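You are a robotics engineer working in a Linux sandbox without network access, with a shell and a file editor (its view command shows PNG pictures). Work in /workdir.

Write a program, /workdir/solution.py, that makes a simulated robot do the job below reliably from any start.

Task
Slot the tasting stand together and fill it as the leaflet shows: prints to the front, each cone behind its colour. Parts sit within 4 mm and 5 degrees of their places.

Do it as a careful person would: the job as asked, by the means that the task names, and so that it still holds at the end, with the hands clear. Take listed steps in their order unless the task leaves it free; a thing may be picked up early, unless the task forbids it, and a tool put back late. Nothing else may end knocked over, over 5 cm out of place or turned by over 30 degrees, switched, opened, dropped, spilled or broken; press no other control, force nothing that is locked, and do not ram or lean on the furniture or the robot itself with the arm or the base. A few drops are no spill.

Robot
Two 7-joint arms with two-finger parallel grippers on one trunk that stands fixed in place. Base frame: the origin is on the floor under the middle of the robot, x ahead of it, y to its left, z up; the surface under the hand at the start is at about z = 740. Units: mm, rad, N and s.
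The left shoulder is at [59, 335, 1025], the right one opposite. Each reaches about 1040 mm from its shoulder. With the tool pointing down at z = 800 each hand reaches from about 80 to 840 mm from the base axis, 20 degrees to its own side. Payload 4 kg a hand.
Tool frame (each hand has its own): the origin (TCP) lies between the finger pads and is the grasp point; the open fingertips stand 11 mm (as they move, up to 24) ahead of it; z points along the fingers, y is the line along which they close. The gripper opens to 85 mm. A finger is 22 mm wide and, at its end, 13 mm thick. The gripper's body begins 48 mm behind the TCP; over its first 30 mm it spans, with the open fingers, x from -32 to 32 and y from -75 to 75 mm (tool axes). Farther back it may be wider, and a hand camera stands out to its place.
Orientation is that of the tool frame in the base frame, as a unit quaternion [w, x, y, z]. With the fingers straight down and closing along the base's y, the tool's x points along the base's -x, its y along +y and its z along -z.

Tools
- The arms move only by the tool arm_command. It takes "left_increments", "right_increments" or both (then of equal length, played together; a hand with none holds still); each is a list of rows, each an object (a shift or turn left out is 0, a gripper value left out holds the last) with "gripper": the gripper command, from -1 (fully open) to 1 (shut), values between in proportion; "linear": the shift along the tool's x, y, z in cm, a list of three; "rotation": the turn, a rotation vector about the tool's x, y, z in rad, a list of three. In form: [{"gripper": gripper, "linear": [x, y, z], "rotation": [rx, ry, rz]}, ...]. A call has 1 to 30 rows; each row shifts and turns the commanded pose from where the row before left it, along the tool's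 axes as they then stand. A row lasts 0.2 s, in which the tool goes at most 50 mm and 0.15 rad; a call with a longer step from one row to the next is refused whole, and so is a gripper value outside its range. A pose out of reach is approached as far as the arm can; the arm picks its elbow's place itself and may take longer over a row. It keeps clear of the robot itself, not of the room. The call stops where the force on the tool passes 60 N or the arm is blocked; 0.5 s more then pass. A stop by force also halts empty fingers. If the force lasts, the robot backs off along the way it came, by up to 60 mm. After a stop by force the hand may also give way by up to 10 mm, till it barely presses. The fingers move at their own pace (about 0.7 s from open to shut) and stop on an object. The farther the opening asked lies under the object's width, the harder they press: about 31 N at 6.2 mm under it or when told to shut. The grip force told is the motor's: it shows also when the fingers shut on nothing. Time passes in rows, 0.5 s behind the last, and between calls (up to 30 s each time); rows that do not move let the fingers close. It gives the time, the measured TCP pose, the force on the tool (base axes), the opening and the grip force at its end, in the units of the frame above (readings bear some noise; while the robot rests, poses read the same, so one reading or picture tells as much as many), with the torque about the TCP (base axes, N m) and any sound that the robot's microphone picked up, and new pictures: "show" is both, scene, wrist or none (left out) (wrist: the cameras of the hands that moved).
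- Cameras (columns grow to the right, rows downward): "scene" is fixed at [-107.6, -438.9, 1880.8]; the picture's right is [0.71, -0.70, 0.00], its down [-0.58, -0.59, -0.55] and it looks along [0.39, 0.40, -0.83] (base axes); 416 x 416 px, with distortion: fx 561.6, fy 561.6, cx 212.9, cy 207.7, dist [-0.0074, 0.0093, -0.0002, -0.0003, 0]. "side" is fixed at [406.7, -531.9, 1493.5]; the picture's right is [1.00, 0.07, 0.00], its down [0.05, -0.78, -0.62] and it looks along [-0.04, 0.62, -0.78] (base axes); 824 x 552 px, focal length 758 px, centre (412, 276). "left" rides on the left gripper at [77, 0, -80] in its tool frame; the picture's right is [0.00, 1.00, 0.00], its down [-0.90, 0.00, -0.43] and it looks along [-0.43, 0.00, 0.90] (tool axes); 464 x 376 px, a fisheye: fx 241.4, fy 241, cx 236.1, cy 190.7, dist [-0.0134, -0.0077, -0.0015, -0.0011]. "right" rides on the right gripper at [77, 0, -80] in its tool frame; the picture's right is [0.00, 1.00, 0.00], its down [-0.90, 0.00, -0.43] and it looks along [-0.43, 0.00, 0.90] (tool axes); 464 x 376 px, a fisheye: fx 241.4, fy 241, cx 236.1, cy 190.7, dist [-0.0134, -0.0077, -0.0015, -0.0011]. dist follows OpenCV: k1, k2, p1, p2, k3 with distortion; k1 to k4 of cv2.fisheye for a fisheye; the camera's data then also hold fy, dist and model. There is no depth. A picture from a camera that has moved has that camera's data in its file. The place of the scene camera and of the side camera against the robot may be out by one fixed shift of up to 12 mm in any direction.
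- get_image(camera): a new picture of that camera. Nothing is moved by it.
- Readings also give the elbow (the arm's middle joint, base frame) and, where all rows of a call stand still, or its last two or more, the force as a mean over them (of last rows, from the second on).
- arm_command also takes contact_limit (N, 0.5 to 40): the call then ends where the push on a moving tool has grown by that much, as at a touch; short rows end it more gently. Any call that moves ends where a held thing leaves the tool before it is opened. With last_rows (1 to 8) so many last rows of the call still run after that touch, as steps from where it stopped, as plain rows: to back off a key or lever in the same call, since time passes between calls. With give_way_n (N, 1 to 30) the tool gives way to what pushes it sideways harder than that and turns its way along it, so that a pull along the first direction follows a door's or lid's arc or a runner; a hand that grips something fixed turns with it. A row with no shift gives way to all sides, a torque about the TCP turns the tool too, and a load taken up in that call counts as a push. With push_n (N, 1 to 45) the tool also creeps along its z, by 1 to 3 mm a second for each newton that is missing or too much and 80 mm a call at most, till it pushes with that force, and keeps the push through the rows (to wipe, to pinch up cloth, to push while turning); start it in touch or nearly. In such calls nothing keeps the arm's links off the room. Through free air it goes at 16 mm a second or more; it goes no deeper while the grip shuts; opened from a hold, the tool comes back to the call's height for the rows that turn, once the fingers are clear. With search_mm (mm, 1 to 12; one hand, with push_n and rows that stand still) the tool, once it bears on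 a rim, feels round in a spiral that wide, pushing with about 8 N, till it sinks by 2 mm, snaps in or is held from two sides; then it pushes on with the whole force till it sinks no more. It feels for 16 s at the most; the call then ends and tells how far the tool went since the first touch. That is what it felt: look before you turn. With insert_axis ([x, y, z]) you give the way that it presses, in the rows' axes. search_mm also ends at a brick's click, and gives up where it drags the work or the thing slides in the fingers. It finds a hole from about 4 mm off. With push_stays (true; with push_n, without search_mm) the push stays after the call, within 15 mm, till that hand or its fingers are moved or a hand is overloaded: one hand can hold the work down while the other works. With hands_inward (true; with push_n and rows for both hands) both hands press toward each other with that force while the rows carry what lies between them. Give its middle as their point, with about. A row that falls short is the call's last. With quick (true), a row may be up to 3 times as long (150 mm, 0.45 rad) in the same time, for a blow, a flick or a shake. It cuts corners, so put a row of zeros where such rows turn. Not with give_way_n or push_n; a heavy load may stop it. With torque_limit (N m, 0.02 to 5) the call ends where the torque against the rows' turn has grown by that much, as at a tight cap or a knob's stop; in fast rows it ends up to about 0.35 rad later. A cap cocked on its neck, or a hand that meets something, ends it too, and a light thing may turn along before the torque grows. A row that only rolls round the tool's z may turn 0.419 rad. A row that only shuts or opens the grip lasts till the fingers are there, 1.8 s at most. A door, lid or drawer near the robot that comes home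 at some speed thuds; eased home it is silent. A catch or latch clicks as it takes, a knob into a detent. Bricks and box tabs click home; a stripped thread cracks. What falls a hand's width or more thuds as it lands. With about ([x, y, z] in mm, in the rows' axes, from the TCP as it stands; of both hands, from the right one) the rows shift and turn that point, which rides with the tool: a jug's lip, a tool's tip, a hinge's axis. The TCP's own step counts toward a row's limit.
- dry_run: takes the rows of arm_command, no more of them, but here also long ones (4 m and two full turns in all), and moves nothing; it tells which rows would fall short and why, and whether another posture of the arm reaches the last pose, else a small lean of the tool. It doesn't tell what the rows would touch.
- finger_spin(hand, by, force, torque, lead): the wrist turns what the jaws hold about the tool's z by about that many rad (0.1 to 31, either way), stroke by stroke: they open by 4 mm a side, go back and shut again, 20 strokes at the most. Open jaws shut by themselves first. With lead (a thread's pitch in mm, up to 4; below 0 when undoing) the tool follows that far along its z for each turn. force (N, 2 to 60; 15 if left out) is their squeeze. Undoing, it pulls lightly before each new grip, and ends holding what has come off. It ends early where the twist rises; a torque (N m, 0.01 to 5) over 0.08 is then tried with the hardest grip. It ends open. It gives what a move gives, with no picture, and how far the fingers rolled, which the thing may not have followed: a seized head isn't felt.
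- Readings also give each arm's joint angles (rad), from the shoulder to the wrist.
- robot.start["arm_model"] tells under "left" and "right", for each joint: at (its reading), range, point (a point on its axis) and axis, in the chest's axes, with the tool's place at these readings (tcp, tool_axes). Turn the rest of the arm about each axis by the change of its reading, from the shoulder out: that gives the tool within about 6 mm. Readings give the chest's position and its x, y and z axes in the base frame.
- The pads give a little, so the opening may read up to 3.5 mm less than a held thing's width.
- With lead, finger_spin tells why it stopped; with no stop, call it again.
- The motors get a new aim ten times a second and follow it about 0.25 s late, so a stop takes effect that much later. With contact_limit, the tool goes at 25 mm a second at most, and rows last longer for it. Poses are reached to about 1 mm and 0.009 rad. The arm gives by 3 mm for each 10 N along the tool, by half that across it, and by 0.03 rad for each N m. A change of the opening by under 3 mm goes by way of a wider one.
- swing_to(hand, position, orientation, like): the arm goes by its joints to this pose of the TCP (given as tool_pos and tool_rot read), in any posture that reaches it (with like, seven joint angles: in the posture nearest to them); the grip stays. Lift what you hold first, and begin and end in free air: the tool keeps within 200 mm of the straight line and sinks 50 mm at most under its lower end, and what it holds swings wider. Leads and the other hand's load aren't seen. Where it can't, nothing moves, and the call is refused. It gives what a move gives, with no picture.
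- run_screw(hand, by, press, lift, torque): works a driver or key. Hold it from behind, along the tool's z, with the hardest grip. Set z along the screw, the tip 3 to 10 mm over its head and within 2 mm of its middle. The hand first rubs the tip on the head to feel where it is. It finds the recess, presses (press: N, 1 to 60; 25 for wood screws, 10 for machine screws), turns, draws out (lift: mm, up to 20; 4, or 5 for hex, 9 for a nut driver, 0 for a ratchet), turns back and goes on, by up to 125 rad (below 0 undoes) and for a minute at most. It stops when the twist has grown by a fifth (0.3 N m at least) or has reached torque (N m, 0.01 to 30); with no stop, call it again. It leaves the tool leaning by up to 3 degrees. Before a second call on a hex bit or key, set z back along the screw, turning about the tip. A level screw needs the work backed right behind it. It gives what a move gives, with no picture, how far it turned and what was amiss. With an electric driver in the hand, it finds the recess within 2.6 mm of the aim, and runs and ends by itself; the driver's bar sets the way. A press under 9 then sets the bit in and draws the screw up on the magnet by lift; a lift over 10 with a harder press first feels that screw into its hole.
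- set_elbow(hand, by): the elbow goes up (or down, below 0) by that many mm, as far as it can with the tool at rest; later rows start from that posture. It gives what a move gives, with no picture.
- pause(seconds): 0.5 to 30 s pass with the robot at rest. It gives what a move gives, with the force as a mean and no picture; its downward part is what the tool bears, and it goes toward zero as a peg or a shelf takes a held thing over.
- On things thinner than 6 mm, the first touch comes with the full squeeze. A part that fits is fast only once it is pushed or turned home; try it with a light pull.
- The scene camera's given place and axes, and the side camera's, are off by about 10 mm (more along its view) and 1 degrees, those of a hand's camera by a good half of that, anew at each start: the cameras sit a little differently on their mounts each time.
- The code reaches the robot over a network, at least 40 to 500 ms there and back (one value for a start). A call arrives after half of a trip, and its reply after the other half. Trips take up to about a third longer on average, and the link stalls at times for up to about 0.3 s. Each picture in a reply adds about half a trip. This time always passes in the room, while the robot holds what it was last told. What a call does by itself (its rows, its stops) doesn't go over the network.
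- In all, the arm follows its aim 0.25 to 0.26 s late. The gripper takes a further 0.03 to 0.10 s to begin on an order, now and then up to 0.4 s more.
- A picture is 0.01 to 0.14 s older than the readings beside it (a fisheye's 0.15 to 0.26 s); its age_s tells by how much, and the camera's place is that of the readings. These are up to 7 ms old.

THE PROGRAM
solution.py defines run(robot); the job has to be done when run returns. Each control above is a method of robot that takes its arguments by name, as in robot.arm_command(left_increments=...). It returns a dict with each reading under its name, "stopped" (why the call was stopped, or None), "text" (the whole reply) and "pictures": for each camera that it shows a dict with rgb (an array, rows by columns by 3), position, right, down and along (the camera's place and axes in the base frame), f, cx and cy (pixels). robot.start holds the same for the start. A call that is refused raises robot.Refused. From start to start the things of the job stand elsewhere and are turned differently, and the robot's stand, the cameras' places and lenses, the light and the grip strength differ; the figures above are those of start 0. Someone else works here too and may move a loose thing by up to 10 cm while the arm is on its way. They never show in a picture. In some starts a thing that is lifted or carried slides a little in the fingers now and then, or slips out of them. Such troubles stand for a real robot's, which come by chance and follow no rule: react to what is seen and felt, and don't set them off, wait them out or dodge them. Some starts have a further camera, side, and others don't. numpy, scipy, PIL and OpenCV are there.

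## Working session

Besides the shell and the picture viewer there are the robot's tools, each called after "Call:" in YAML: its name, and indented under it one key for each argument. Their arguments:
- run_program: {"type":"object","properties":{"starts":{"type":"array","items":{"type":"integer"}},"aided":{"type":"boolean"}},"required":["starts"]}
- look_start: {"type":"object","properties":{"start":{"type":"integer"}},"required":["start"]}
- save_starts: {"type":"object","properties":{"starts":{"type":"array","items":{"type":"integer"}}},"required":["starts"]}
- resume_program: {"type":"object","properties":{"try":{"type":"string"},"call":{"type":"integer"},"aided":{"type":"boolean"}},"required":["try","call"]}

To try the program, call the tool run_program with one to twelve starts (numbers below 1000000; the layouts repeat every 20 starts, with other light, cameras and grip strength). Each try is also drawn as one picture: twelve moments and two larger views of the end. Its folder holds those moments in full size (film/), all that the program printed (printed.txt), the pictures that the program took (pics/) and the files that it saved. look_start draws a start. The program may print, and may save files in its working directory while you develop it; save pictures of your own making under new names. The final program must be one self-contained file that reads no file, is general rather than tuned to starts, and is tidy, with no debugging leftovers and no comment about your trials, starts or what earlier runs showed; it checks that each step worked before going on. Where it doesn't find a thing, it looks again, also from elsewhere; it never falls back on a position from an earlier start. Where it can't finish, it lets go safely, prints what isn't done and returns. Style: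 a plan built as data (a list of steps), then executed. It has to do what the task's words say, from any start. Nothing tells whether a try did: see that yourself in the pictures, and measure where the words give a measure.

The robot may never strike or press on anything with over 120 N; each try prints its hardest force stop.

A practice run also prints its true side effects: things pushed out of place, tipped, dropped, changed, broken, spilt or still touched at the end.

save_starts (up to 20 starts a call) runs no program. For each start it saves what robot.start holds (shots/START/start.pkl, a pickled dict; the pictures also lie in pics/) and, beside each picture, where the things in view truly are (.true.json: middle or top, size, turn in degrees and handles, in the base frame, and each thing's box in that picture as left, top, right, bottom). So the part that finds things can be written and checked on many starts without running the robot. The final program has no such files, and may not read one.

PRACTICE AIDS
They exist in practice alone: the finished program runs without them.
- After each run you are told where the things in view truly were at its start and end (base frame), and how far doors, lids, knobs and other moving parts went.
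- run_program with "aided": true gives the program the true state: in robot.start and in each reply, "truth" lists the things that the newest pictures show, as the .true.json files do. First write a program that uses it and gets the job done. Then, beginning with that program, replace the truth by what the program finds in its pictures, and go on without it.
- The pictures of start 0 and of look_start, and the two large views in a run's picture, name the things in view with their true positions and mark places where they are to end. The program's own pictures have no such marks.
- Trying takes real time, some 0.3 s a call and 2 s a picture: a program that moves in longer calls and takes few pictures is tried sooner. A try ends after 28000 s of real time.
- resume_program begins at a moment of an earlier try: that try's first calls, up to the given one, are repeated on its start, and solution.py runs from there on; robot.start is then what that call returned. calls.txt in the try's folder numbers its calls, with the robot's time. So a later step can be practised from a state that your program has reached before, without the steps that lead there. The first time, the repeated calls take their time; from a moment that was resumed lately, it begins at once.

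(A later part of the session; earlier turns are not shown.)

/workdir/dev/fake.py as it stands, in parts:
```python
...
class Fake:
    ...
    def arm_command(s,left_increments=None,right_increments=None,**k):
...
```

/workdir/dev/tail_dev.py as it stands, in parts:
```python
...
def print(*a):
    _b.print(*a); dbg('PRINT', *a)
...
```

View /workdir/v2.png

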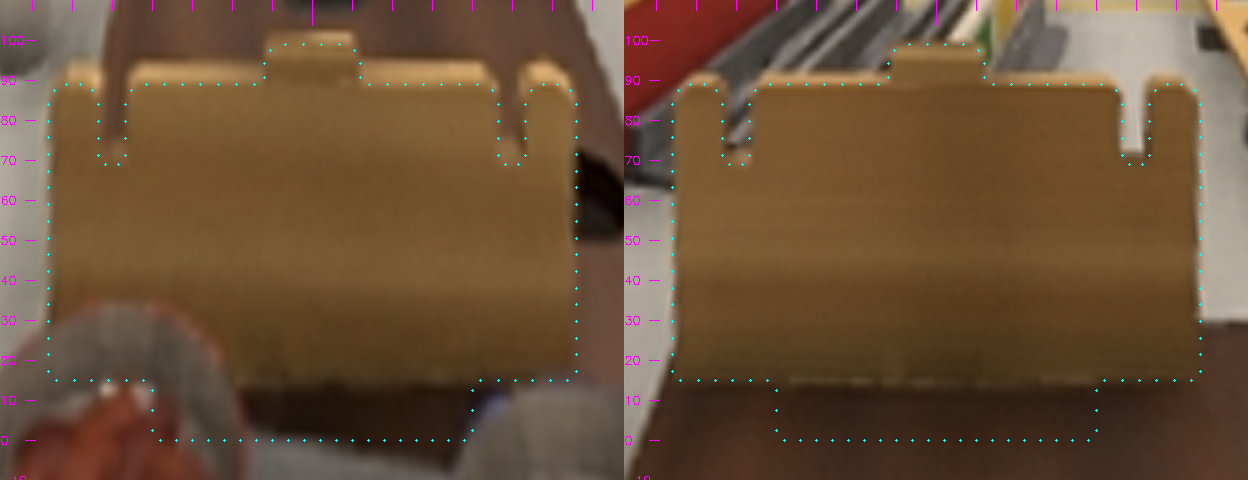

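View /workdir/v.png

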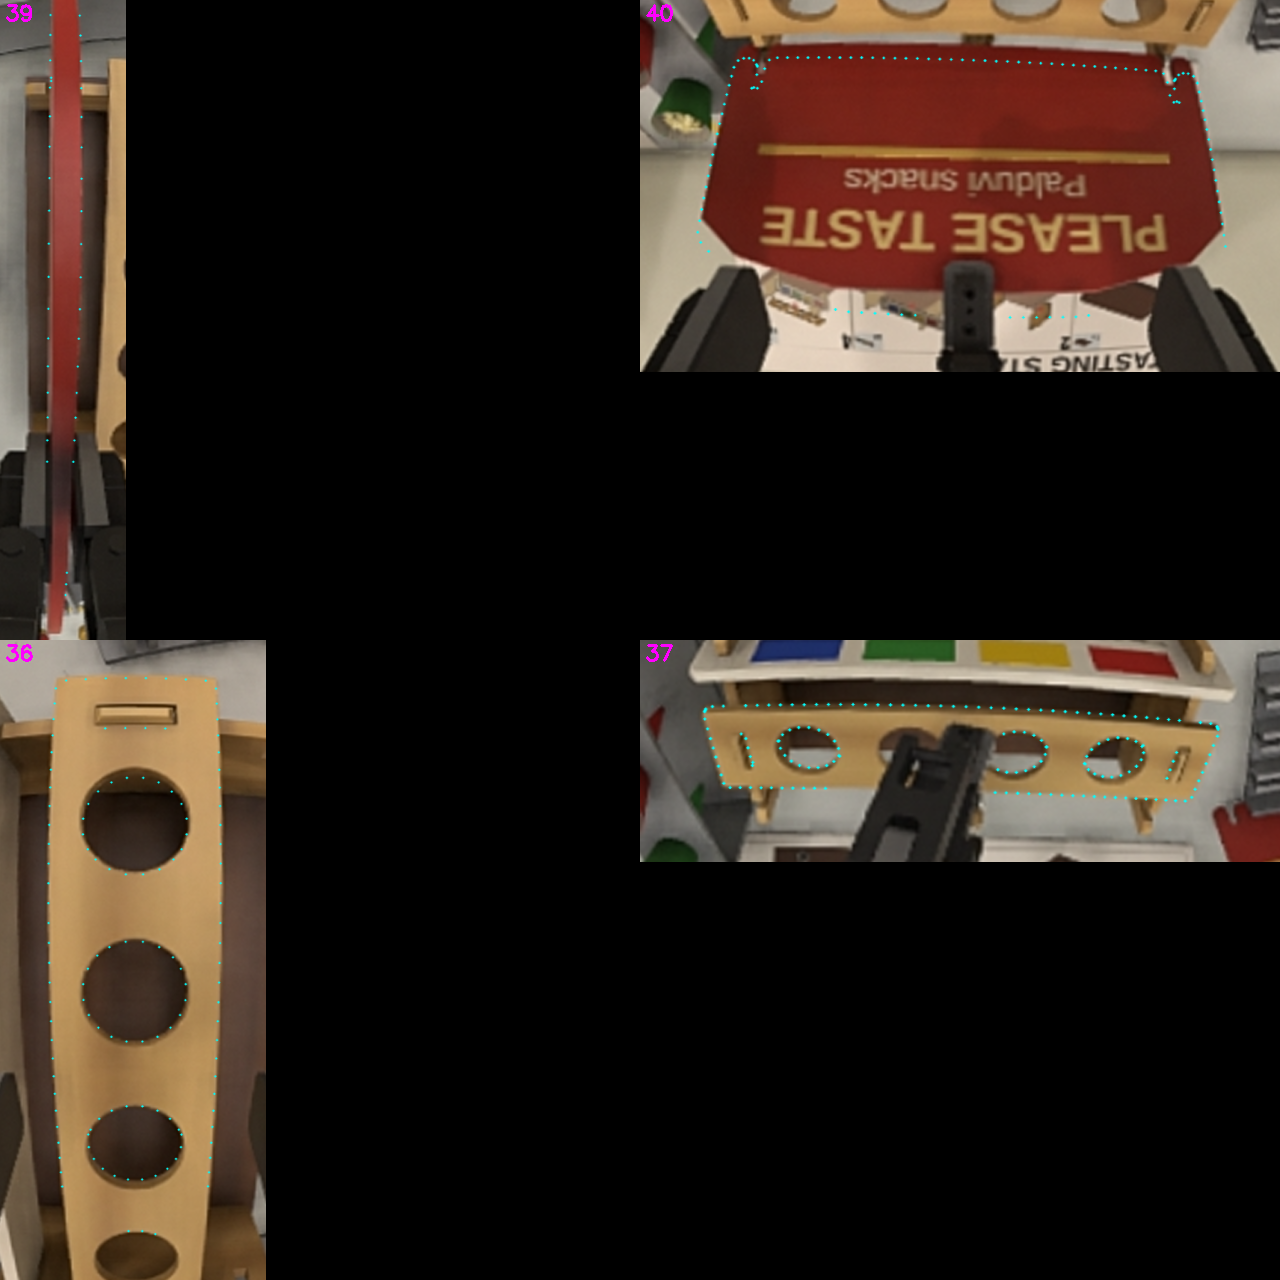

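```bash
cd /workdir; cat > solution.py <<'EOF'
import numpy as np,pickle
from scipy.spatial.transform import Rotation
def run(robot):
    L=[]
    def go(tag,rows,**k):
        r=robot.arm_command(left_increments=rows,**k)
        w,x,y,z=r['left_tool_rot']
        L.append((tag,np.sum([q.get('linear',[0,0,0]) for q in rows],0)*10,np.array(r['left_tool_pos']),Rotation.from_quat([x,y,z,w]).as_rotvec(),r['time_s'],r['text'].split('\n')[-3:],r['left_joint angles']))
        pickle.dump(L,open('L.pkl','wb'))
    Z=[{},{},{}]
    go('zero',Z)
    for i in range(16): go('tiny',[{'linear':[0,0,0.001*(-1)**i]}]+Z)
    for i in range(16): go('one',[{'linear':[0,0,0.15*(-1)**i]}]+Z)
    for i in range(16): go('ten',[{'linear':[0,0,0.15*(-1)**i]}]*12+Z)
    for i in range(12): go('long',[{'linear':[0,0,1.8*(-1)**i]}]+Z,contact_limit=4)
    for i in range(12):
        go('push',[{}],push_n=3,insert_axis=[0,0,(-1)**i]); go('zero',Z)
    for i in range(4): go('grip',[{'gripper':0.5*(-1)**i}]+Z)
EOF
```

```text
(no output)
```

Call:
run_program:
  starts: [7]

```text
start 7: the program ran to its end; ended at 190 s after 89 calls; force stops 0; side effects: none; picture: runs/012_start7/film.png
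truly, at the start (base frame, mm): stand plinth middle [516.0, 12.0, 752.0], turned -92.0 degrees; side board middle [503.0, 362.0, 795.0], turned -98.0 degrees; side board middle [545.0, 356.0, 795.0], turned -98.0 degrees; label rail middle [462.0, 368.0, 771.0], turned -98.0 degrees; sign board middle [586.0, 350.0, 813.0], turned -98.0 degrees; cone shelf middle [315.0, 297.0, 757.0], turned -99.0 degrees; red sample cone middle [460.0, -223.0, 806.0], turned -85.0 degrees; yellow sample cone middle [309.0, -236.0, 806.0], turned -85.0 degrees; green sample cone middle [536.0, -216.0, 806.0], turned -85.0 degrees; blue sample cone middle [385.0, -230.0, 806.0], turned -85.0 degrees; toothpick pot middle [307.0, -3.0, 769.0], turned -169.0 degrees; cone carrier middle [423.0, -226.0, 782.0], turned -85.0 degrees; board rest middle [524.0, 359.0, 752.0], turned -98.0 degrees; shelf rest middle [315.0, 297.0, 747.0], turned -99.0 degrees; leaflet middle [738.0, 4.0, 873.0], turned -92.0 degrees; burnt heating bar middle [336.0, -395.0, 756.0], turned -90.0 degrees
truly, at the end (base frame, mm): stand plinth middle [516.0, 12.0, 752.0], turned -92.0 degrees; side board middle [503.0, 362.0, 795.0], turned -98.0 degrees; side board middle [545.0, 356.0, 795.0], turned -98.0 degrees; label rail middle [462.0, 368.0, 771.0], turned -98.0 degrees; sign board middle [586.0, 350.0, 813.0], turned -98.0 degrees; cone shelf middle [315.0, 297.0, 757.0], turned -99.0 degrees; red sample cone middle [460.0, -223.0, 806.0], turned -85.0 degrees; yellow sample cone middle [309.0, -236.0, 806.0], turned -85.0 degrees; green sample cone middle [536.0, -216.0, 806.0], turned -85.0 degrees; blue sample cone middle [385.0, -230.0, 806.0], turned -85.0 degrees; toothpick pot middle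 [307.0, -3.0, 769.0], turned -169.0 degrees; cone carrier middle [423.0, -226.0, 782.0], turned -85.0 degrees; board rest middle [524.0, 359.0, 752.0], turned -98.0 degrees; shelf rest middle [315.0, 297.0, 747.0], turned -99.0 degrees; leaflet middle [738.0, 4.0, 873.0], turned -92.0 degrees; burnt heating bar middle [336.0, -395.0, 756.0], turned -90.0 degrees
```

```bash
cd /workdir; python3 - <<'EOF'
import pickle,numpy as np,glob
np.set_printoptions(suppress=True,precision=1,linewidth=220)
L=pickle.load(open(sorted(glob.glob('runs/*/L.pkl'))[-1],'rb'))
P=np.array([l[2] for l in L]); tags=np.array([l[0] for l in L]); cum=np.cumsum([l[1]*[-1,1,-1] for l in L],0); E=P-P[0]-cum
for t in ('tiny','one','ten','long','push','zero','grip'):
    i=np.nonzero(tags==t)[0]; i=i[i>0]; d=E[i]-E[i-1]
    print(t,'step sd',d.std(0).round(2),'abs sd',E[i].std(0).round(2)); print('  x',E[i,0]); print('  y',E[i,1]); print('  z',E[i,2])
i=np.nonzero(tags=='push')[0]; print([round(L[k][4]-L[k-1][4],1) for k in i], L[i[0]][5])
EOF
```

```text
tiny step sd [0.  0.1 0. ] abs sd [0. 0. 0.]
  x [0. 0. 0. 0. 0. 0. 0. 0. 0. 0. 0. 0. 0. 0. 0. 0.]
  y [-0.1 -0.1 -0.1 -0.1 -0.1 -0.1 -0.1 -0.1 -0.1  0.   0.  -0.1 -0.1  0.  -0.1 -0.1]
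  z [0. 0. 0. 0. 0. 0. 0. 0. 0. 0. 0. 0. 0. 0. 0. 0.]
one step sd [0.3 0.3 0.4] abs sd [0.3 0.3 0.3]
  x [ 0.9  0.1  0.2  0.2  0.1  0.1  0.1  0.1  0.   0.1  0.3  0.1  0.1 -0.4 -0.6 -0.6]
  y [ 0.4  0.  -0.1 -0.1  0.2  0.   0.2 -0.1  0.  -0.1  0.1  0.1  0.  -0.6 -0.5 -0.6]
  z [-0.6  0.   0.1  0.2  0.6  0.2  0.4  0.1  0.6  0.1  0.   0.   0.5 -0.1  0.4  0. ]
ten step sd [0.9 0.6 0.5] abs sd [0.5 0.4 0.3]
  x [ 1.  -1.1 -0.7 -0.1 -0.6 -0.4  0.2 -0.1  0.4 -0.7  0.1  0.  -0.2 -0.3 -0.8  0.4]
  y [ 0.2 -0.9  0.3 -0.5  0.2  0.  -0.7 -0.5 -0.1 -0.1 -0.3  0.   0.3  0.3 -0.1 -0.2]
  z [-0.1 -0.3 -0.  -0.6 -0.3 -0.2  0.2 -0.4  0.7  0.4 -0.3  0.4  0.4  0.2  0.1 -0.1]
long step sd [0.6 0.7 0.6] abs sd [0.5 0.6 0.7]
  x [-0.5  0.6  0.1  0.  -0.5  0.2  0.7  0.3  0.1 -0.1 -0.3 -1.2]
  y [-0.9  0.3  0.7  0.8 -0.7 -0.3 -1.1 -1.1 -0.4 -0.1 -0.2 -0.4]
  z [-0.6 -1.2 -0.8 -1.5 -1.3 -1.6 -0.2 -0.1  0.1  0.4 -0.4  0.2]
push step sd [0.1 0.1 1.1] abs sd [0.1 0.1 0.6]
  x [-1.1 -1.1 -1.  -1.  -1.  -1.  -0.9 -0.9 -1.  -1.  -0.9 -0.9]
  y [-0.7 -0.6 -0.5 -0.3 -0.4 -0.4 -0.4 -0.4 -0.3 -0.3 -0.2 -0.4]
  z [-1.2 -0.1 -1.  -0.1 -1.2  0.  -1.3 -0.1 -1.4 -0.1 -1.3  0. ]
zero step sd [0.1 0.  0.1] abs sd [0.1 0.1 0.5]
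  x [-1.1 -1.1 -0.9 -1.  -0.9 -1.  -0.8 -1.  -0.9 -1.1 -0.9 -1. ]
  y [-0.7 -0.6 -0.5 -0.3 -0.4 -0.4 -0.4 -0.4 -0.4 -0.2 -0.2 -0.4]
  z [-1.2 -0.2 -1.  -0.2 -1.2 -0.1 -1.2 -0.1 -1.3 -0.1 -1.2  0. ]
grip step sd [0. 0. 0.] abs sd [0. 0. 0.]
  x [-1. -1. -1. -1.]
  y [-0.4 -0.4 -0.4 -0.4]
  z [0. 0. 0. 0.]
[1.2, 1.1, 1.1, 1.2, 1.2, 1.2, 1.3, 1.1, 1.2, 1.1, 1.1, 1.1] ["left joints allow a turn about the tool's z of: [1.047, -6.283]", 'chest position: [0.0, -0.1, 1024.9]', 'chest axes: [[1.0, 0.0, 0.0], [0.0, 1.0, 0.0], [0.0, 0.0, 1.0]]']
```

```bash
cd /workdir/dev; ls -la; wc -l p[0-9]_*.py; cat build.py tail_dev.py; cat p1_math.py
```

```text
total 264
drwxr-xr-x 3 agent agent  4096 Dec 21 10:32 .
drwxr-xr-x 7 agent agent  4096 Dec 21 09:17 ..
drwxr-xr-x 2 agent agent  4096 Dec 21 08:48 __pycache__
-rw-r--r-- 1 agent agent   273 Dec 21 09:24 build.py
-rw-r--r-- 1 agent agent  4586 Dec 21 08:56 cal.py
-rw-r--r-- 1 agent agent   619 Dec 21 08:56 cal0.pkl
-rw-r--r-- 1 agent agent   657 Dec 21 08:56 cal2.py
-rw-r--r-- 1 agent agent  2271 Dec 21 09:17 col_test.py
-rw-r--r-- 1 agent agent  3365 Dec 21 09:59 fake.py
-rw-r--r-- 1 agent agent   258 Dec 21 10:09 fk.sh
-rw-r--r-- 1 agent agent  1206 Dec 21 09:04 geo.py
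-rw-r--r-- 1 agent agent  1322 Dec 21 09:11 geo2.py
-rw-r--r-- 1 agent agent  1215 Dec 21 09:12 geo3.py
-rw-r--r-- 1 agent agent  1151 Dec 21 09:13 geo4.py
-rw-r--r-- 1 agent agent  1759 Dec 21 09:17 kin_test.py
-rw-r--r-- 1 agent agent   630 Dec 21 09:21 leaf.py
-rw-r--r-- 1 agent agent   396 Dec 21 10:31 lg.sh
-rw-r--r-- 1 agent agent  3352 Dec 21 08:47 lib.py
-rw-r--r-- 1 agent agent   517 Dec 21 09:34 mounts.py
-rw-r--r-- 1 agent agent  2563 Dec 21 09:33 ov.py
-rw-r--r-- 1 agent agent  1746 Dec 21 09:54 p1_math.py
-rw-r--r-- 1 agent agent 13635 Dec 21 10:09 p2_shapes.py
-rw-r--r-- 1 agent agent 13063 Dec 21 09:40 p3_vision.py
-rw-r--r-- 1 agent agent 16260 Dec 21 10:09 p4_arm.py
-rw-r--r-- 1 agent agent  6410 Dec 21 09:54 p5_survey.py
-rw-r--r-- 1 agent agent  6311 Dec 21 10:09 p6_job.py
-rw-r--r-- 1 agent agent  8287 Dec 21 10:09 p7_hands.py
-rw-r--r-- 1 agent agent   563 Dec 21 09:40 plan_test.py
-rw-r--r-- 1 agent agent   474 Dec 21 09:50 prof.py
-rw-r--r-- 1 agent agent  1401 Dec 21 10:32 rect.py
-rw-r--r-- 1 agent agent   454 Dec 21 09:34 resid.py
-rw-r--r-- 1 agent agent   665 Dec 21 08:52 sheet.py
-rw-r--r-- 1 agent agent 65712 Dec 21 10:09 sol.py
-rw-r--r-- 1 agent agent  3428 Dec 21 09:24 tail_dev.py
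-rw-r--r-- 1 agent agent  1352 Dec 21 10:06 why.py
-rw-r--r-- 1 agent agent  1374 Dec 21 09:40 world.py
   74 p1_math.py
  290 p2_shapes.py
  256 p3_vision.py
  347 p4_arm.py
  147 p5_survey.py
  153 p6_job.py
  182 p7_hands.py
 1449 total
import glob,sys
src=''.join(open(f).read() for f in sorted(glob.glob('/workdir/dev/p[0-9]_*.py'))).rstrip()+'\n'
open('/workdir/dev/sol.py','w').write(src)
open('/workdir/solution.py','w').write(src+('' if 'final' in sys.argv else open('/workdir/dev/tail_dev.py').read()))


# ==== development hooks
import pickle as _pk, builtins as _b, traceback as _tb, os as _os
np.set_printoptions(suppress=True, precision=2, linewidth=200)
_LOG = None; _N = [0]; _CELL = [None]; _T0 = [time.time()]
def dbg(*a):
    global _LOG
    if _LOG is None: _LOG = open('log.txt', 'w')
    _b.print(*a, file=_LOG, flush=True)
def print(*a):
    _b.print(*a); dbg('PRINT', *a)
def _ps(p): return '[%.1f %.1f %.1f|%.1f t%.1f]' % (*p[:3, 3], heading(p), math.degrees(math.acos(min(1, abs(p[2, 2])))))
_look = Cell.look
def _look2(self, arm):
    v = _look(self, arm); v.id = _N[0]; _N[0] += 1; _CELL[0] = self
    _os.makedirs('views', exist_ok=True)
    _pk.dump(dict(pic=v.lens, hand=arm.name, robot=(v.robot.centres, v.robot.halves, v.robot.axes), offset=arm.camera.offset, white=arm.camera.white,
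                  things={k: t.pose for k, t in self.things.items()}), open('views/%03d.pkl' % v.id, 'wb'))
    dbg('look', v.id, arm.name, _ps(arm.tool)); return v
Cell.look = _look2
_fit = fit; _F = []
def fit(thing, views, others, play, *a, **k):
    p0 = thing.pose; s = _fit(thing, views, others, play, *a, **k)
    d = to_twist(inverse(p0) @ thing.pose); d[3:] = np.degrees(d[3:])
    dbg('  fit#%d' % len(_F), thing.name, [v.id for v in views], _ps(thing.pose), 'd', d.round(1), ' '.join('%.2f/%d' % x for x in s))
    _F.append((thing.name, [v.id for v in views], p0, thing.pose, (others.centres, others.halves, others.axes), play, [v.camera.offset for v in views]))
    _pk.dump(_F, open('fits.pkl', 'wb')); return s
_search = search
def search(views, marks, *a, **k):
    t = time.process_time(); r = _search(views, marks, *a, **k); dbg('  search', marks[0][1], '%.2f' % r[0], _ps(r[1]), '%.1fs' % (time.process_time() - t)); return r
class _Proxy:
    def __init__(s, r): s._r = r; s.start = r.start; s.Refused = r.Refused; s.n = 0
    def __getattr__(s, name):
        def call(**k):
            s.n += 1
            try: r = getattr(s._r, name)(**k)
            except s.Refused as e: dbg('REFUSED', name, e); raise
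            if name not in ('get_image', 'dry_run'):
                h = k.get('hand') or ('left' if 'left_increments' in k else 'right')
                rows = k.get(h + '_increments', [])
                extra = [l for l in r['text'].split('\n') if not l.startswith(('left_', 'right_', 'time_s', 'chest', 'left joints', 'right joints'))]
                dbg('#%d %.0fs' % (s.n, r['time_s']), name[:5], h[0], len(rows), {a: b for a, b in k.items() if a in ('contact_limit', 'push_n', 'search_mm')} or '', r[h + '_tool_pos'], 'F', r[h + '_force'], 'T', r[h + '_torque'], 'w', r[h + '_grip_width'], r[h + '_grasp_force'],
                    'q', np.round(r[h + '_joint angles'], 1).tolist() if len(rows) > 8 or name != 'arm_command' else '', ' | '.join(extra).replace('the force on the tool changed by as much as was asked; the commanded pose now lies on the row\'s line, as far along as the tool got', 'touch')[:260])
            return r
        return call
_run = run
def run(robot):
    try: _run(_Proxy(robot))
    except Exception: dbg(_tb.format_exc()); raise
    finally:
        c = _CELL[0]
        if c:
            for k, t in c.things.items(): dbg('END', k, _ps(t.pose))
            for a in c.arms: dbg('END mount', a.name, to_twist(a.camera.offset) * [1, 1, 1, 1e3, 1e3, 1e3], a.camera.white)
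        dbg('END real %.0fs cpu %.0fs' % (time.time() - _T0[0], time.process_time()))
import math
import time
from dataclasses import dataclass
from functools import cached_property
from itertools import islice

import cv2
import numpy as np
from scipy import ndimage
from scipy.spatial.transform import Rotation

# ---------------------------------------------------------------- frames (4 x 4, mm)


def frame(position=(0, 0, 0), rotation=None):
    result = np.eye(4)
    result[:3, 3] = position
    if rotation is not None:
        result[:3, :3] = rotation
    return result


def shift(x=0.0, y=0.0, z=0.0):
    return frame((x, y, z))


def rotation_matrix(vector):
    return cv2.Rodrigues(np.asarray(vector, float))[0]


def rotation_vector(matrix):
    return Rotation.from_matrix(matrix[:3, :3]).as_rotvec()


def turn(x=0.0, y=0.0, z=0.0):
    """A turn by a rotation vector given in degrees."""
    return frame(rotation=rotation_matrix(np.radians([x, y, z])))


def inverse(pose):
    return frame(-pose[:3, :3].T @ pose[:3, 3], pose[:3, :3].T)


def carry(pose, points):
    return np.asarray(points, float) @ pose[:3, :3].T + pose[:3, 3]


def from_twist(twist):
    return frame(twist[:3], rotation_matrix(twist[3:]))


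def to_twist(pose):
    return np.concatenate([pose[:3, 3], rotation_vector(pose)])


def heading(pose):
    return math.degrees(math.atan2(pose[1, 0], pose[0, 0]))


def wrap(degrees):
    return (degrees + 180.0) % 360.0 - 180.0


def gap(first, second):
    """Distance (mm) and angle (degrees) between two poses."""
    twist = to_twist(inverse(first) @ second)
    return float(np.linalg.norm(twist[:3])), math.degrees(np.linalg.norm(twist[3:]))


def unit(vectors):
    vectors = np.asarray(vectors, float)
    return vectors / (np.linalg.norm(vectors, axis=-1, keepdims=True) + 1e-12)
```

```bash
cd /workdir/dev; cat p2_shapes.py
```

```text
# ---------------------------------------------------------------- the parts (mm)
# A part's x runs to the right, its y to the back and its z up; its origin is under its middle.

TABLE = 740.0
THICK = 6.0
PLINTH_TOP = 24.0
SLOT_X, SLOT_Y = 115.0, 18.5
POCKET = (70.0, -65.7)
POCKET_DEPTH = 10.0
TAB, SHOULDER, NOTCH, NOTCH_Y = 15.0, 89.0, 20.0, 50.0
HOLES = (-79.5, -26.5, 26.5, 79.5)
CONE_HEIGHT, CONE_RADIUS, CONE_SUNK = 100.0, 23.0, 69.5
POT_HEIGHT, POT_RADIUS = 46.0, 14.0
CONE_COLOURS = ("red", "yellow", "green", "blue")

# Hue, half width of the hue, saturation range and brightness range, taking the table as white.
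PAINTS = {
    "brown": (18, 9, (0.24, 0.58), (0.25, 0.80)),
    "wood": (35, 6, (0.27, 0.68), (0.35, 2.0)),
    "red": (2, 10, (0.52, 1.0), (0.22, 2.0)),
    "yellow": (47, 7, (0.62, 1.0), (0.25, 2.0)),
    "green": (118, 25, (0.35, 1.0), (0.14, 2.0)),
    "blue": (226, 18, (0.42, 1.0), (0.14, 2.0)),
    "white": (0, 360, (-1.0, 0.22), (0.72, 2.0)),
    "ink": (0, 360, (-1.0, 2.0), (-1.0, 0.55)),
    "picks": (34, 14, (0.25, 0.85), (0.08, 0.85)),
}


class Boxes:
    """A set of oriented boxes."""

    def __init__(self, centres, halves, axes):
        self.centres, self.halves, self.axes = centres, halves, axes

    @staticmethod
    def of(spans):
        """From rows of x0, x1, y0, y1, z0, z1."""
        spans = np.asarray(spans, float).reshape(-1, 3, 2)
        return Boxes(spans.mean(2), np.abs(np.diff(spans, axis=2))[..., 0] / 2,
                     np.tile(np.eye(3), (len(spans), 1, 1)))

    @staticmethod
    def around(start, end, radius):
        """A square bar from start to end."""
        along = unit(end - start)
        across = unit(np.cross(along, (0, 0, 1) if abs(along[2]) < 0.9 else (1, 0, 0)))
        half = (radius, radius, np.linalg.norm(end - start) / 2 + 0.7 * radius)
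        return Boxes(((start + end) / 2)[None], np.array([half]),
                     np.array([[across, np.cross(along, across), along]]))

    @staticmethod
    def join(groups):
        groups = [Boxes.of([])] + list(groups)
        return Boxes(*(np.concatenate([getattr(group, name) for group in groups])
                       for name in ("centres", "halves", "axes")))

    def __getitem__(self, which):
        return Boxes(self.centres[which], self.halves[which], self.axes[which])

    def at(self, pose):
        return Boxes(carry(pose, self.centres), self.halves, self.axes @ pose[:3, :3].T)

    @cached_property
    def extents(self):
        return (np.abs(self.axes) * self.halves[:, :, None]).sum(1)

    def clearance(self, other, enough=30.0):
        """The distance to the other boxes (a lower bound, up to enough); below 0 where they overlap."""
        offsets = other.centres[None] - self.centres[:, None]
        a, b = np.nonzero((np.abs(offsets) - self.extents[:, None] - other.extents[None]).max(2) < enough)
        if not len(a):
            return enough
        mine, theirs = self.axes[a], other.axes[b]
        normals = np.concatenate([mine, theirs, unit(np.cross(mine[:, :, None], theirs[:, None]).reshape(-1, 9, 3))], 1)
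        apart = (np.abs(normals @ offsets[a, b][:, :, None])
                 - np.abs(normals @ mine.transpose(0, 2, 1)) @ self.halves[a][:, :, None]
                 - np.abs(normals @ theirs.transpose(0, 2, 1)) @ other.halves[b][:, :, None])[..., 0]
        apart[(normals ** 2).sum(2) < 0.9] = -np.inf
        return min(float(apart.max(1).min()), enough)

    def hide(self, eye, points, grow=0.0):
        """For each point, whether a box stands between it and the eye."""
        starts = np.einsum("bij,bj->bi", self.axes, eye - self.centres)[:, None]
        rays = (points - eye)[None] @ self.axes.transpose(0, 2, 1)
        rays[np.abs(rays) < 1e-9] = 1e-9
        halves = (self.halves + grow)[:, None]
        low, high = (-halves - starts) / rays, (halves - starts) / rays
        enter, leave = np.minimum(low, high).max(2), np.maximum(low, high).min(2)
        return ((enter < leave) & (enter > 0) & (enter < 1)).any(0)


def rectangle(x0, x1, y0, y1):
    return [(x0, y0), (x1, y0), (x1, y1), (x0, y1)]


def circle(x, y, radius, count=20):
    angles = np.arange(count) * 2 * np.pi / count
    radius *= 1 + (np.pi / count) ** 2 / 2
    return list(zip(x + radius * np.cos(angles), y + radius * np.sin(angles)))


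def mirrored(right_half):
    return right_half + [(-x, y) for x, y in reversed(right_half)]


def grid(xs, ys, zs):
    return np.stack(np.meshgrid(xs, ys, zs, indexing="ij"), -1).reshape(-1, 3).astype(float)


class Board:
    """A flat part: its outline, holes and prints, extruded along y (upright) or along z."""

    def __init__(self, paint, outline, depth, upright, spans, holes=(), pits=(), spacing=6.0):
        self.boxes = Boxes.of(spans)
        self.paint, self.spacing, self.upright = paint, spacing, upright
        self.normal = np.array([0.0, -1, 0] if upright else [0.0, 0, 1])
        self.levels = (-depth / 2, depth / 2) if upright else (0.0, depth)
        self.rows, self.paints = [], []
        for loop in [outline] + [hole[::-1] for hole in holes]:
            self._add_loop(loop)
        for pit in pits:
            self.add_print(pit[::-1], paint)

    def _lift(self, point, level=0.0):
        flat = (point[0], 0, point[1]) if self.upright else (point[0], point[1], 0)
        return np.array(flat, float) + level * self.normal

    def _walk(self, loop):
        """Points along a loop, with the way along it and the way out of it."""
        loop = np.array(loop, float)
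        for start, end in zip(loop, np.roll(loop, -1, 0)):
            length = np.linalg.norm(end - start)
            along = (end - start) / length
            count = max(2 if length > 5.5 else 1, int(length / self.spacing))
            for share in (np.arange(count) + 0.5) / count:
                yield start + share * (end - start), self._lift(along), self._lift((along[1], -along[0]))

    def _add(self, point, tangent, first, second, paint):
        """An edge point that shows where just one of the two facets that meet in it does."""
        self.rows.append(np.concatenate([point, tangent, first, second]))
        self.paints.append(paint)

    def _add_loop(self, loop):
        for point, along, out in self._walk(loop):
            for level, side in zip(self.levels, (-1, 1)):
                self._add(self._lift(point, level), along, side * self.normal, out, self.paint)
        loop = np.array(loop, float)
        for before, corner, after in zip(np.roll(loop, 1, 0), loop, np.roll(loop, -1, 0)):
            into, onward = unit(corner - before), unit(after - corner)
            if into[0] * onward[1] - into[1] * onward[0] > 0.5:
                for level in np.linspace(*self.levels, 7)[2:5]:
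                    self._add(self._lift(corner, level), self.normal, self._lift((into[1], -into[0])),
                              self._lift((onward[1], -onward[0])), self.paint)

    def add_print(self, loop, paint):
        """An edge of paint on the front (or top) face."""
        for point, along, out in self._walk(loop):
            self._add(self._lift(point, self.levels[1]), along, self.normal, 1e-6 * out, paint)

    def edges(self, eye):
        """The edge points that face the eye: place, tangent, the way into their paint, the paint."""
        points, tangents, first, second = np.split(np.array(self.rows), 4, axis=1)
        sight = unit(eye - points)
        facing_first, facing_second = (sight * first).sum(1), (sight * second).sum(1)
        printed = np.linalg.norm(second, axis=1) < 0.5
        shown = np.where(printed, facing_first > 0.2, (facing_first > 0) != (facing_second > 0))
        inward = np.where(printed[:, None], -unit(second), -(first + second))
        return points[shown], tangents[shown], inward[shown], np.array(self.paints)[shown]


def round_spans(radius, bottom, top):
    """Boxes that together come close to a cylinder."""
    square = Boxes.of([(-radius, radius, -0.27 * radius, 0.27 * radius, bottom, top)])
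    return Boxes.join(square.at(turn(z=angle)) for angle in range(0, 180, 30))


def ring(radius, height, angles):
    """Points, tangents and outward directions of a level circle."""
    out = np.stack([np.cos(angles), np.sin(angles), 0 * angles], 1)
    return radius * out + (0, 0, height), np.cross((0, 0, 1), out), out


def flanks(eye, radius, slope, heights):
    """The two outline flanks of an upright round body whose radius grows by slope from radius at z = 0."""
    reach = (radius + slope * eye[2]) / max(np.hypot(eye[0], eye[1]), 1e-6)
    if reach > 0.95:
        return []
    angles = math.atan2(eye[1], eye[0]) + np.array([-1, 1]) * math.acos(reach)
    rings = [ring(radius + slope * height, height, angles) for height in heights]
    return [(points, unit(slope * out + (0, 0, 1)), -out) for points, _, out in rings]


class Cone:
    SLOPE = 0.215

    def __init__(self, paint):
        self.paint = paint
        self.boxes = Boxes.join([round_spans(CONE_RADIUS, 85, CONE_HEIGHT), round_spans(19.5, 68, 85),
                                 Boxes.of([(-14, 14, -14, 14, 35, 68), (-7, 7, -7, 7, 0, 35)])])

    def edges(self, eye):
        tip = CONE_RADIUS - self.SLOPE * CONE_HEIGHT
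        pieces = flanks(eye, tip, self.SLOPE, list(range(6, 62, 5)) + list(range(74, 100, 3)))
        points, tangents, out = ring(CONE_RADIUS, CONE_HEIGHT, np.radians(np.arange(0, 360, 10)))
        outer = (unit(eye - points) * (out - (0, 0, self.SLOPE))).sum(1) > 0.12
        pieces.append((points[outer], tangents[outer], -(self.SLOPE * out + (0, 0, 1))[outer]))
        paints = [self.paint] * sum(len(piece[0]) for piece in pieces)
        pieces.append((points[~outer], tangents[~outer], -out[~outer]))
        paints += [""] * int((~outer).sum())
        return (*(np.concatenate(column) for column in zip(*pieces)), np.array(paints))


class Pot:
    paint = "white"
    boxes = Boxes.join([round_spans(POT_RADIUS, 0, POT_HEIGHT), Boxes.of([(-9, 9, -9, 9, POT_HEIGHT, 58)])])

    def edges(self, eye):
        pieces = flanks(eye, POT_RADIUS, 0.0, range(6, 44, 4))
        around = math.atan2(eye[1], eye[0]) + np.radians(np.arange(-105, 106, 7))
        pieces.append(ring(11.8, POT_HEIGHT, around))
        points, tangents, _ = ring(POT_RADIUS, 0.0, around[5:-5])
        pieces.append((points, tangents, np.tile([0.0, 0, 1], (len(points), 1))))
        columns = [np.concatenate(column) for column in zip(*pieces)]
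        return (*columns, np.array(["white"] * len(columns[0])))


def notched_foot(x):
    """The right half of the lower edge of a board that hangs in the side boards' notches."""
    return [(x - 6.3, 0), (x - 3.3, 3), (x - 3.3, NOTCH), (x + 3.3, NOTCH), (x + 3.3, 3), (x + 6.3, 0),
            (128, 0), (131, 3)]


def both_sides(spans):
    return list(spans) + [(-x1, -x0, *rest) for x0, x1, *rest in spans]


def make_rail(colours):
    rail = Board("white", mirrored(notched_foot(SLOT_X) + [(131, 47), (128, 50)]), THICK, True,
                 [(-111.7, 111.7, -3, 3, 0, 50)]
                 + both_sides([(111.7, 118.3, -3, 3, NOTCH, 50), (118.3, 131, -3, 3, 0, 50)]))
    for x, colour in zip(HOLES, colours):
        rail.add_print(rectangle(x - 21.2, x + 21.2, 21, 44), colour)
    return rail


PLINTH = Board("brown", rectangle(-135, 135, -88.5, 88.5), PLINTH_TOP, False,
               [(-135, 135, -88.5, 88.5, 0, PLINTH_TOP)], spacing=7.0,
               pits=[circle(*POCKET, 14.7)]
               + [rectangle(x - 3.3, x + 3.3, SLOT_Y - 40.5, SLOT_Y + 40.5) for x in (-SLOT_X, SLOT_X)])
SIDE = Board("wood", mirrored([(40, 0), (40, TAB), (66, TAB), (66, 86), (63, SHOULDER), (56.3, SHOULDER),
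                               (53.3, 86), (53.3, 69), (46.7, 69), (46.7, 86), (43.7, SHOULDER),
                               (12, SHOULDER), (12, 96), (9, 99)]), THICK, True,
             [(-40, 40, -3, 3, 0, TAB), (-66, 66, -3, 3, TAB, 69), (-46.7, 46.7, -3, 3, 69, SHOULDER),
              (-12, 12, -3, 3, SHOULDER, 99)] + both_sides([(53.3, 66, -3, 3, 69, SHOULDER)]), spacing=4.0)
SIGN = Board("red", mirrored(notched_foot(SLOT_X) + [(131, 105), (110, 121.5), (55, 133.5)]), THICK, True,
             [(-111.7, 111.7, -3, 3, 0, 122), (-90, 90, -3, 3, 122, 134)]
             + both_sides([(111.7, 118.3, -3, 3, NOTCH, 118), (118.3, 131, -3, 3, 0, 110)]))
SHELF = Board("wood", rectangle(-131, 131, -26, 26), THICK, False,
              [(-131, 131, y0, y1, 0, THICK) for y0, y1 in ((-26, -16.5), (16.5, 26))]
              + [(x - 10, x + 10, -16.5, 16.5, 0, THICK) for x in (-53, 0, 53)]
              + both_sides([(96, 111.3, -16.5, 16.5, 0, THICK), (118.7, 131, -16.5, 16.5, 0, THICK)]),
              holes=[circle(x, 0, 16.5) for x in HOLES]
              + [rectangle(x - 3.7, x + 3.7, -12.5, 12.5) for x in (-SLOT_X, SLOT_X)])


class Fixture:
    """A thing that is only kept clear of."""

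    def __init__(self, boxes):
        self.boxes = boxes


RACK = Fixture(Boxes.of([(-100, 100, -85, 85, 0, 6)]
                        + [(-100, 100, y + d, y + d + 7, 6, 24) for y in (-63, -21, 21, 63) for d in (-11, 4)]))
SHELF_REST = Fixture(Boxes.of(both_sides([(46, 59, -34, 34, 0, 14)])))
CARRIER = Fixture(Boxes.of([(-150, 150, -40, 40, 79, 85), (-150, 150, -40, 40, 0, 4)]
                           + both_sides([(144, 150, -40, 40, 0, 85)])))
LEAFLET_LEAN = 36.0
LEAFLET = Fixture(Boxes.of([(-215, 215, -12, 120, 0, 330)]).at(turn(x=-LEAFLET_LEAN)))


class Thing:
    def __init__(self, name, shape, pose):
        self.name, self.shape, self.pose = name, shape, pose

    def boxes(self):
        return self.shape.boxes.at(self.pose)
```

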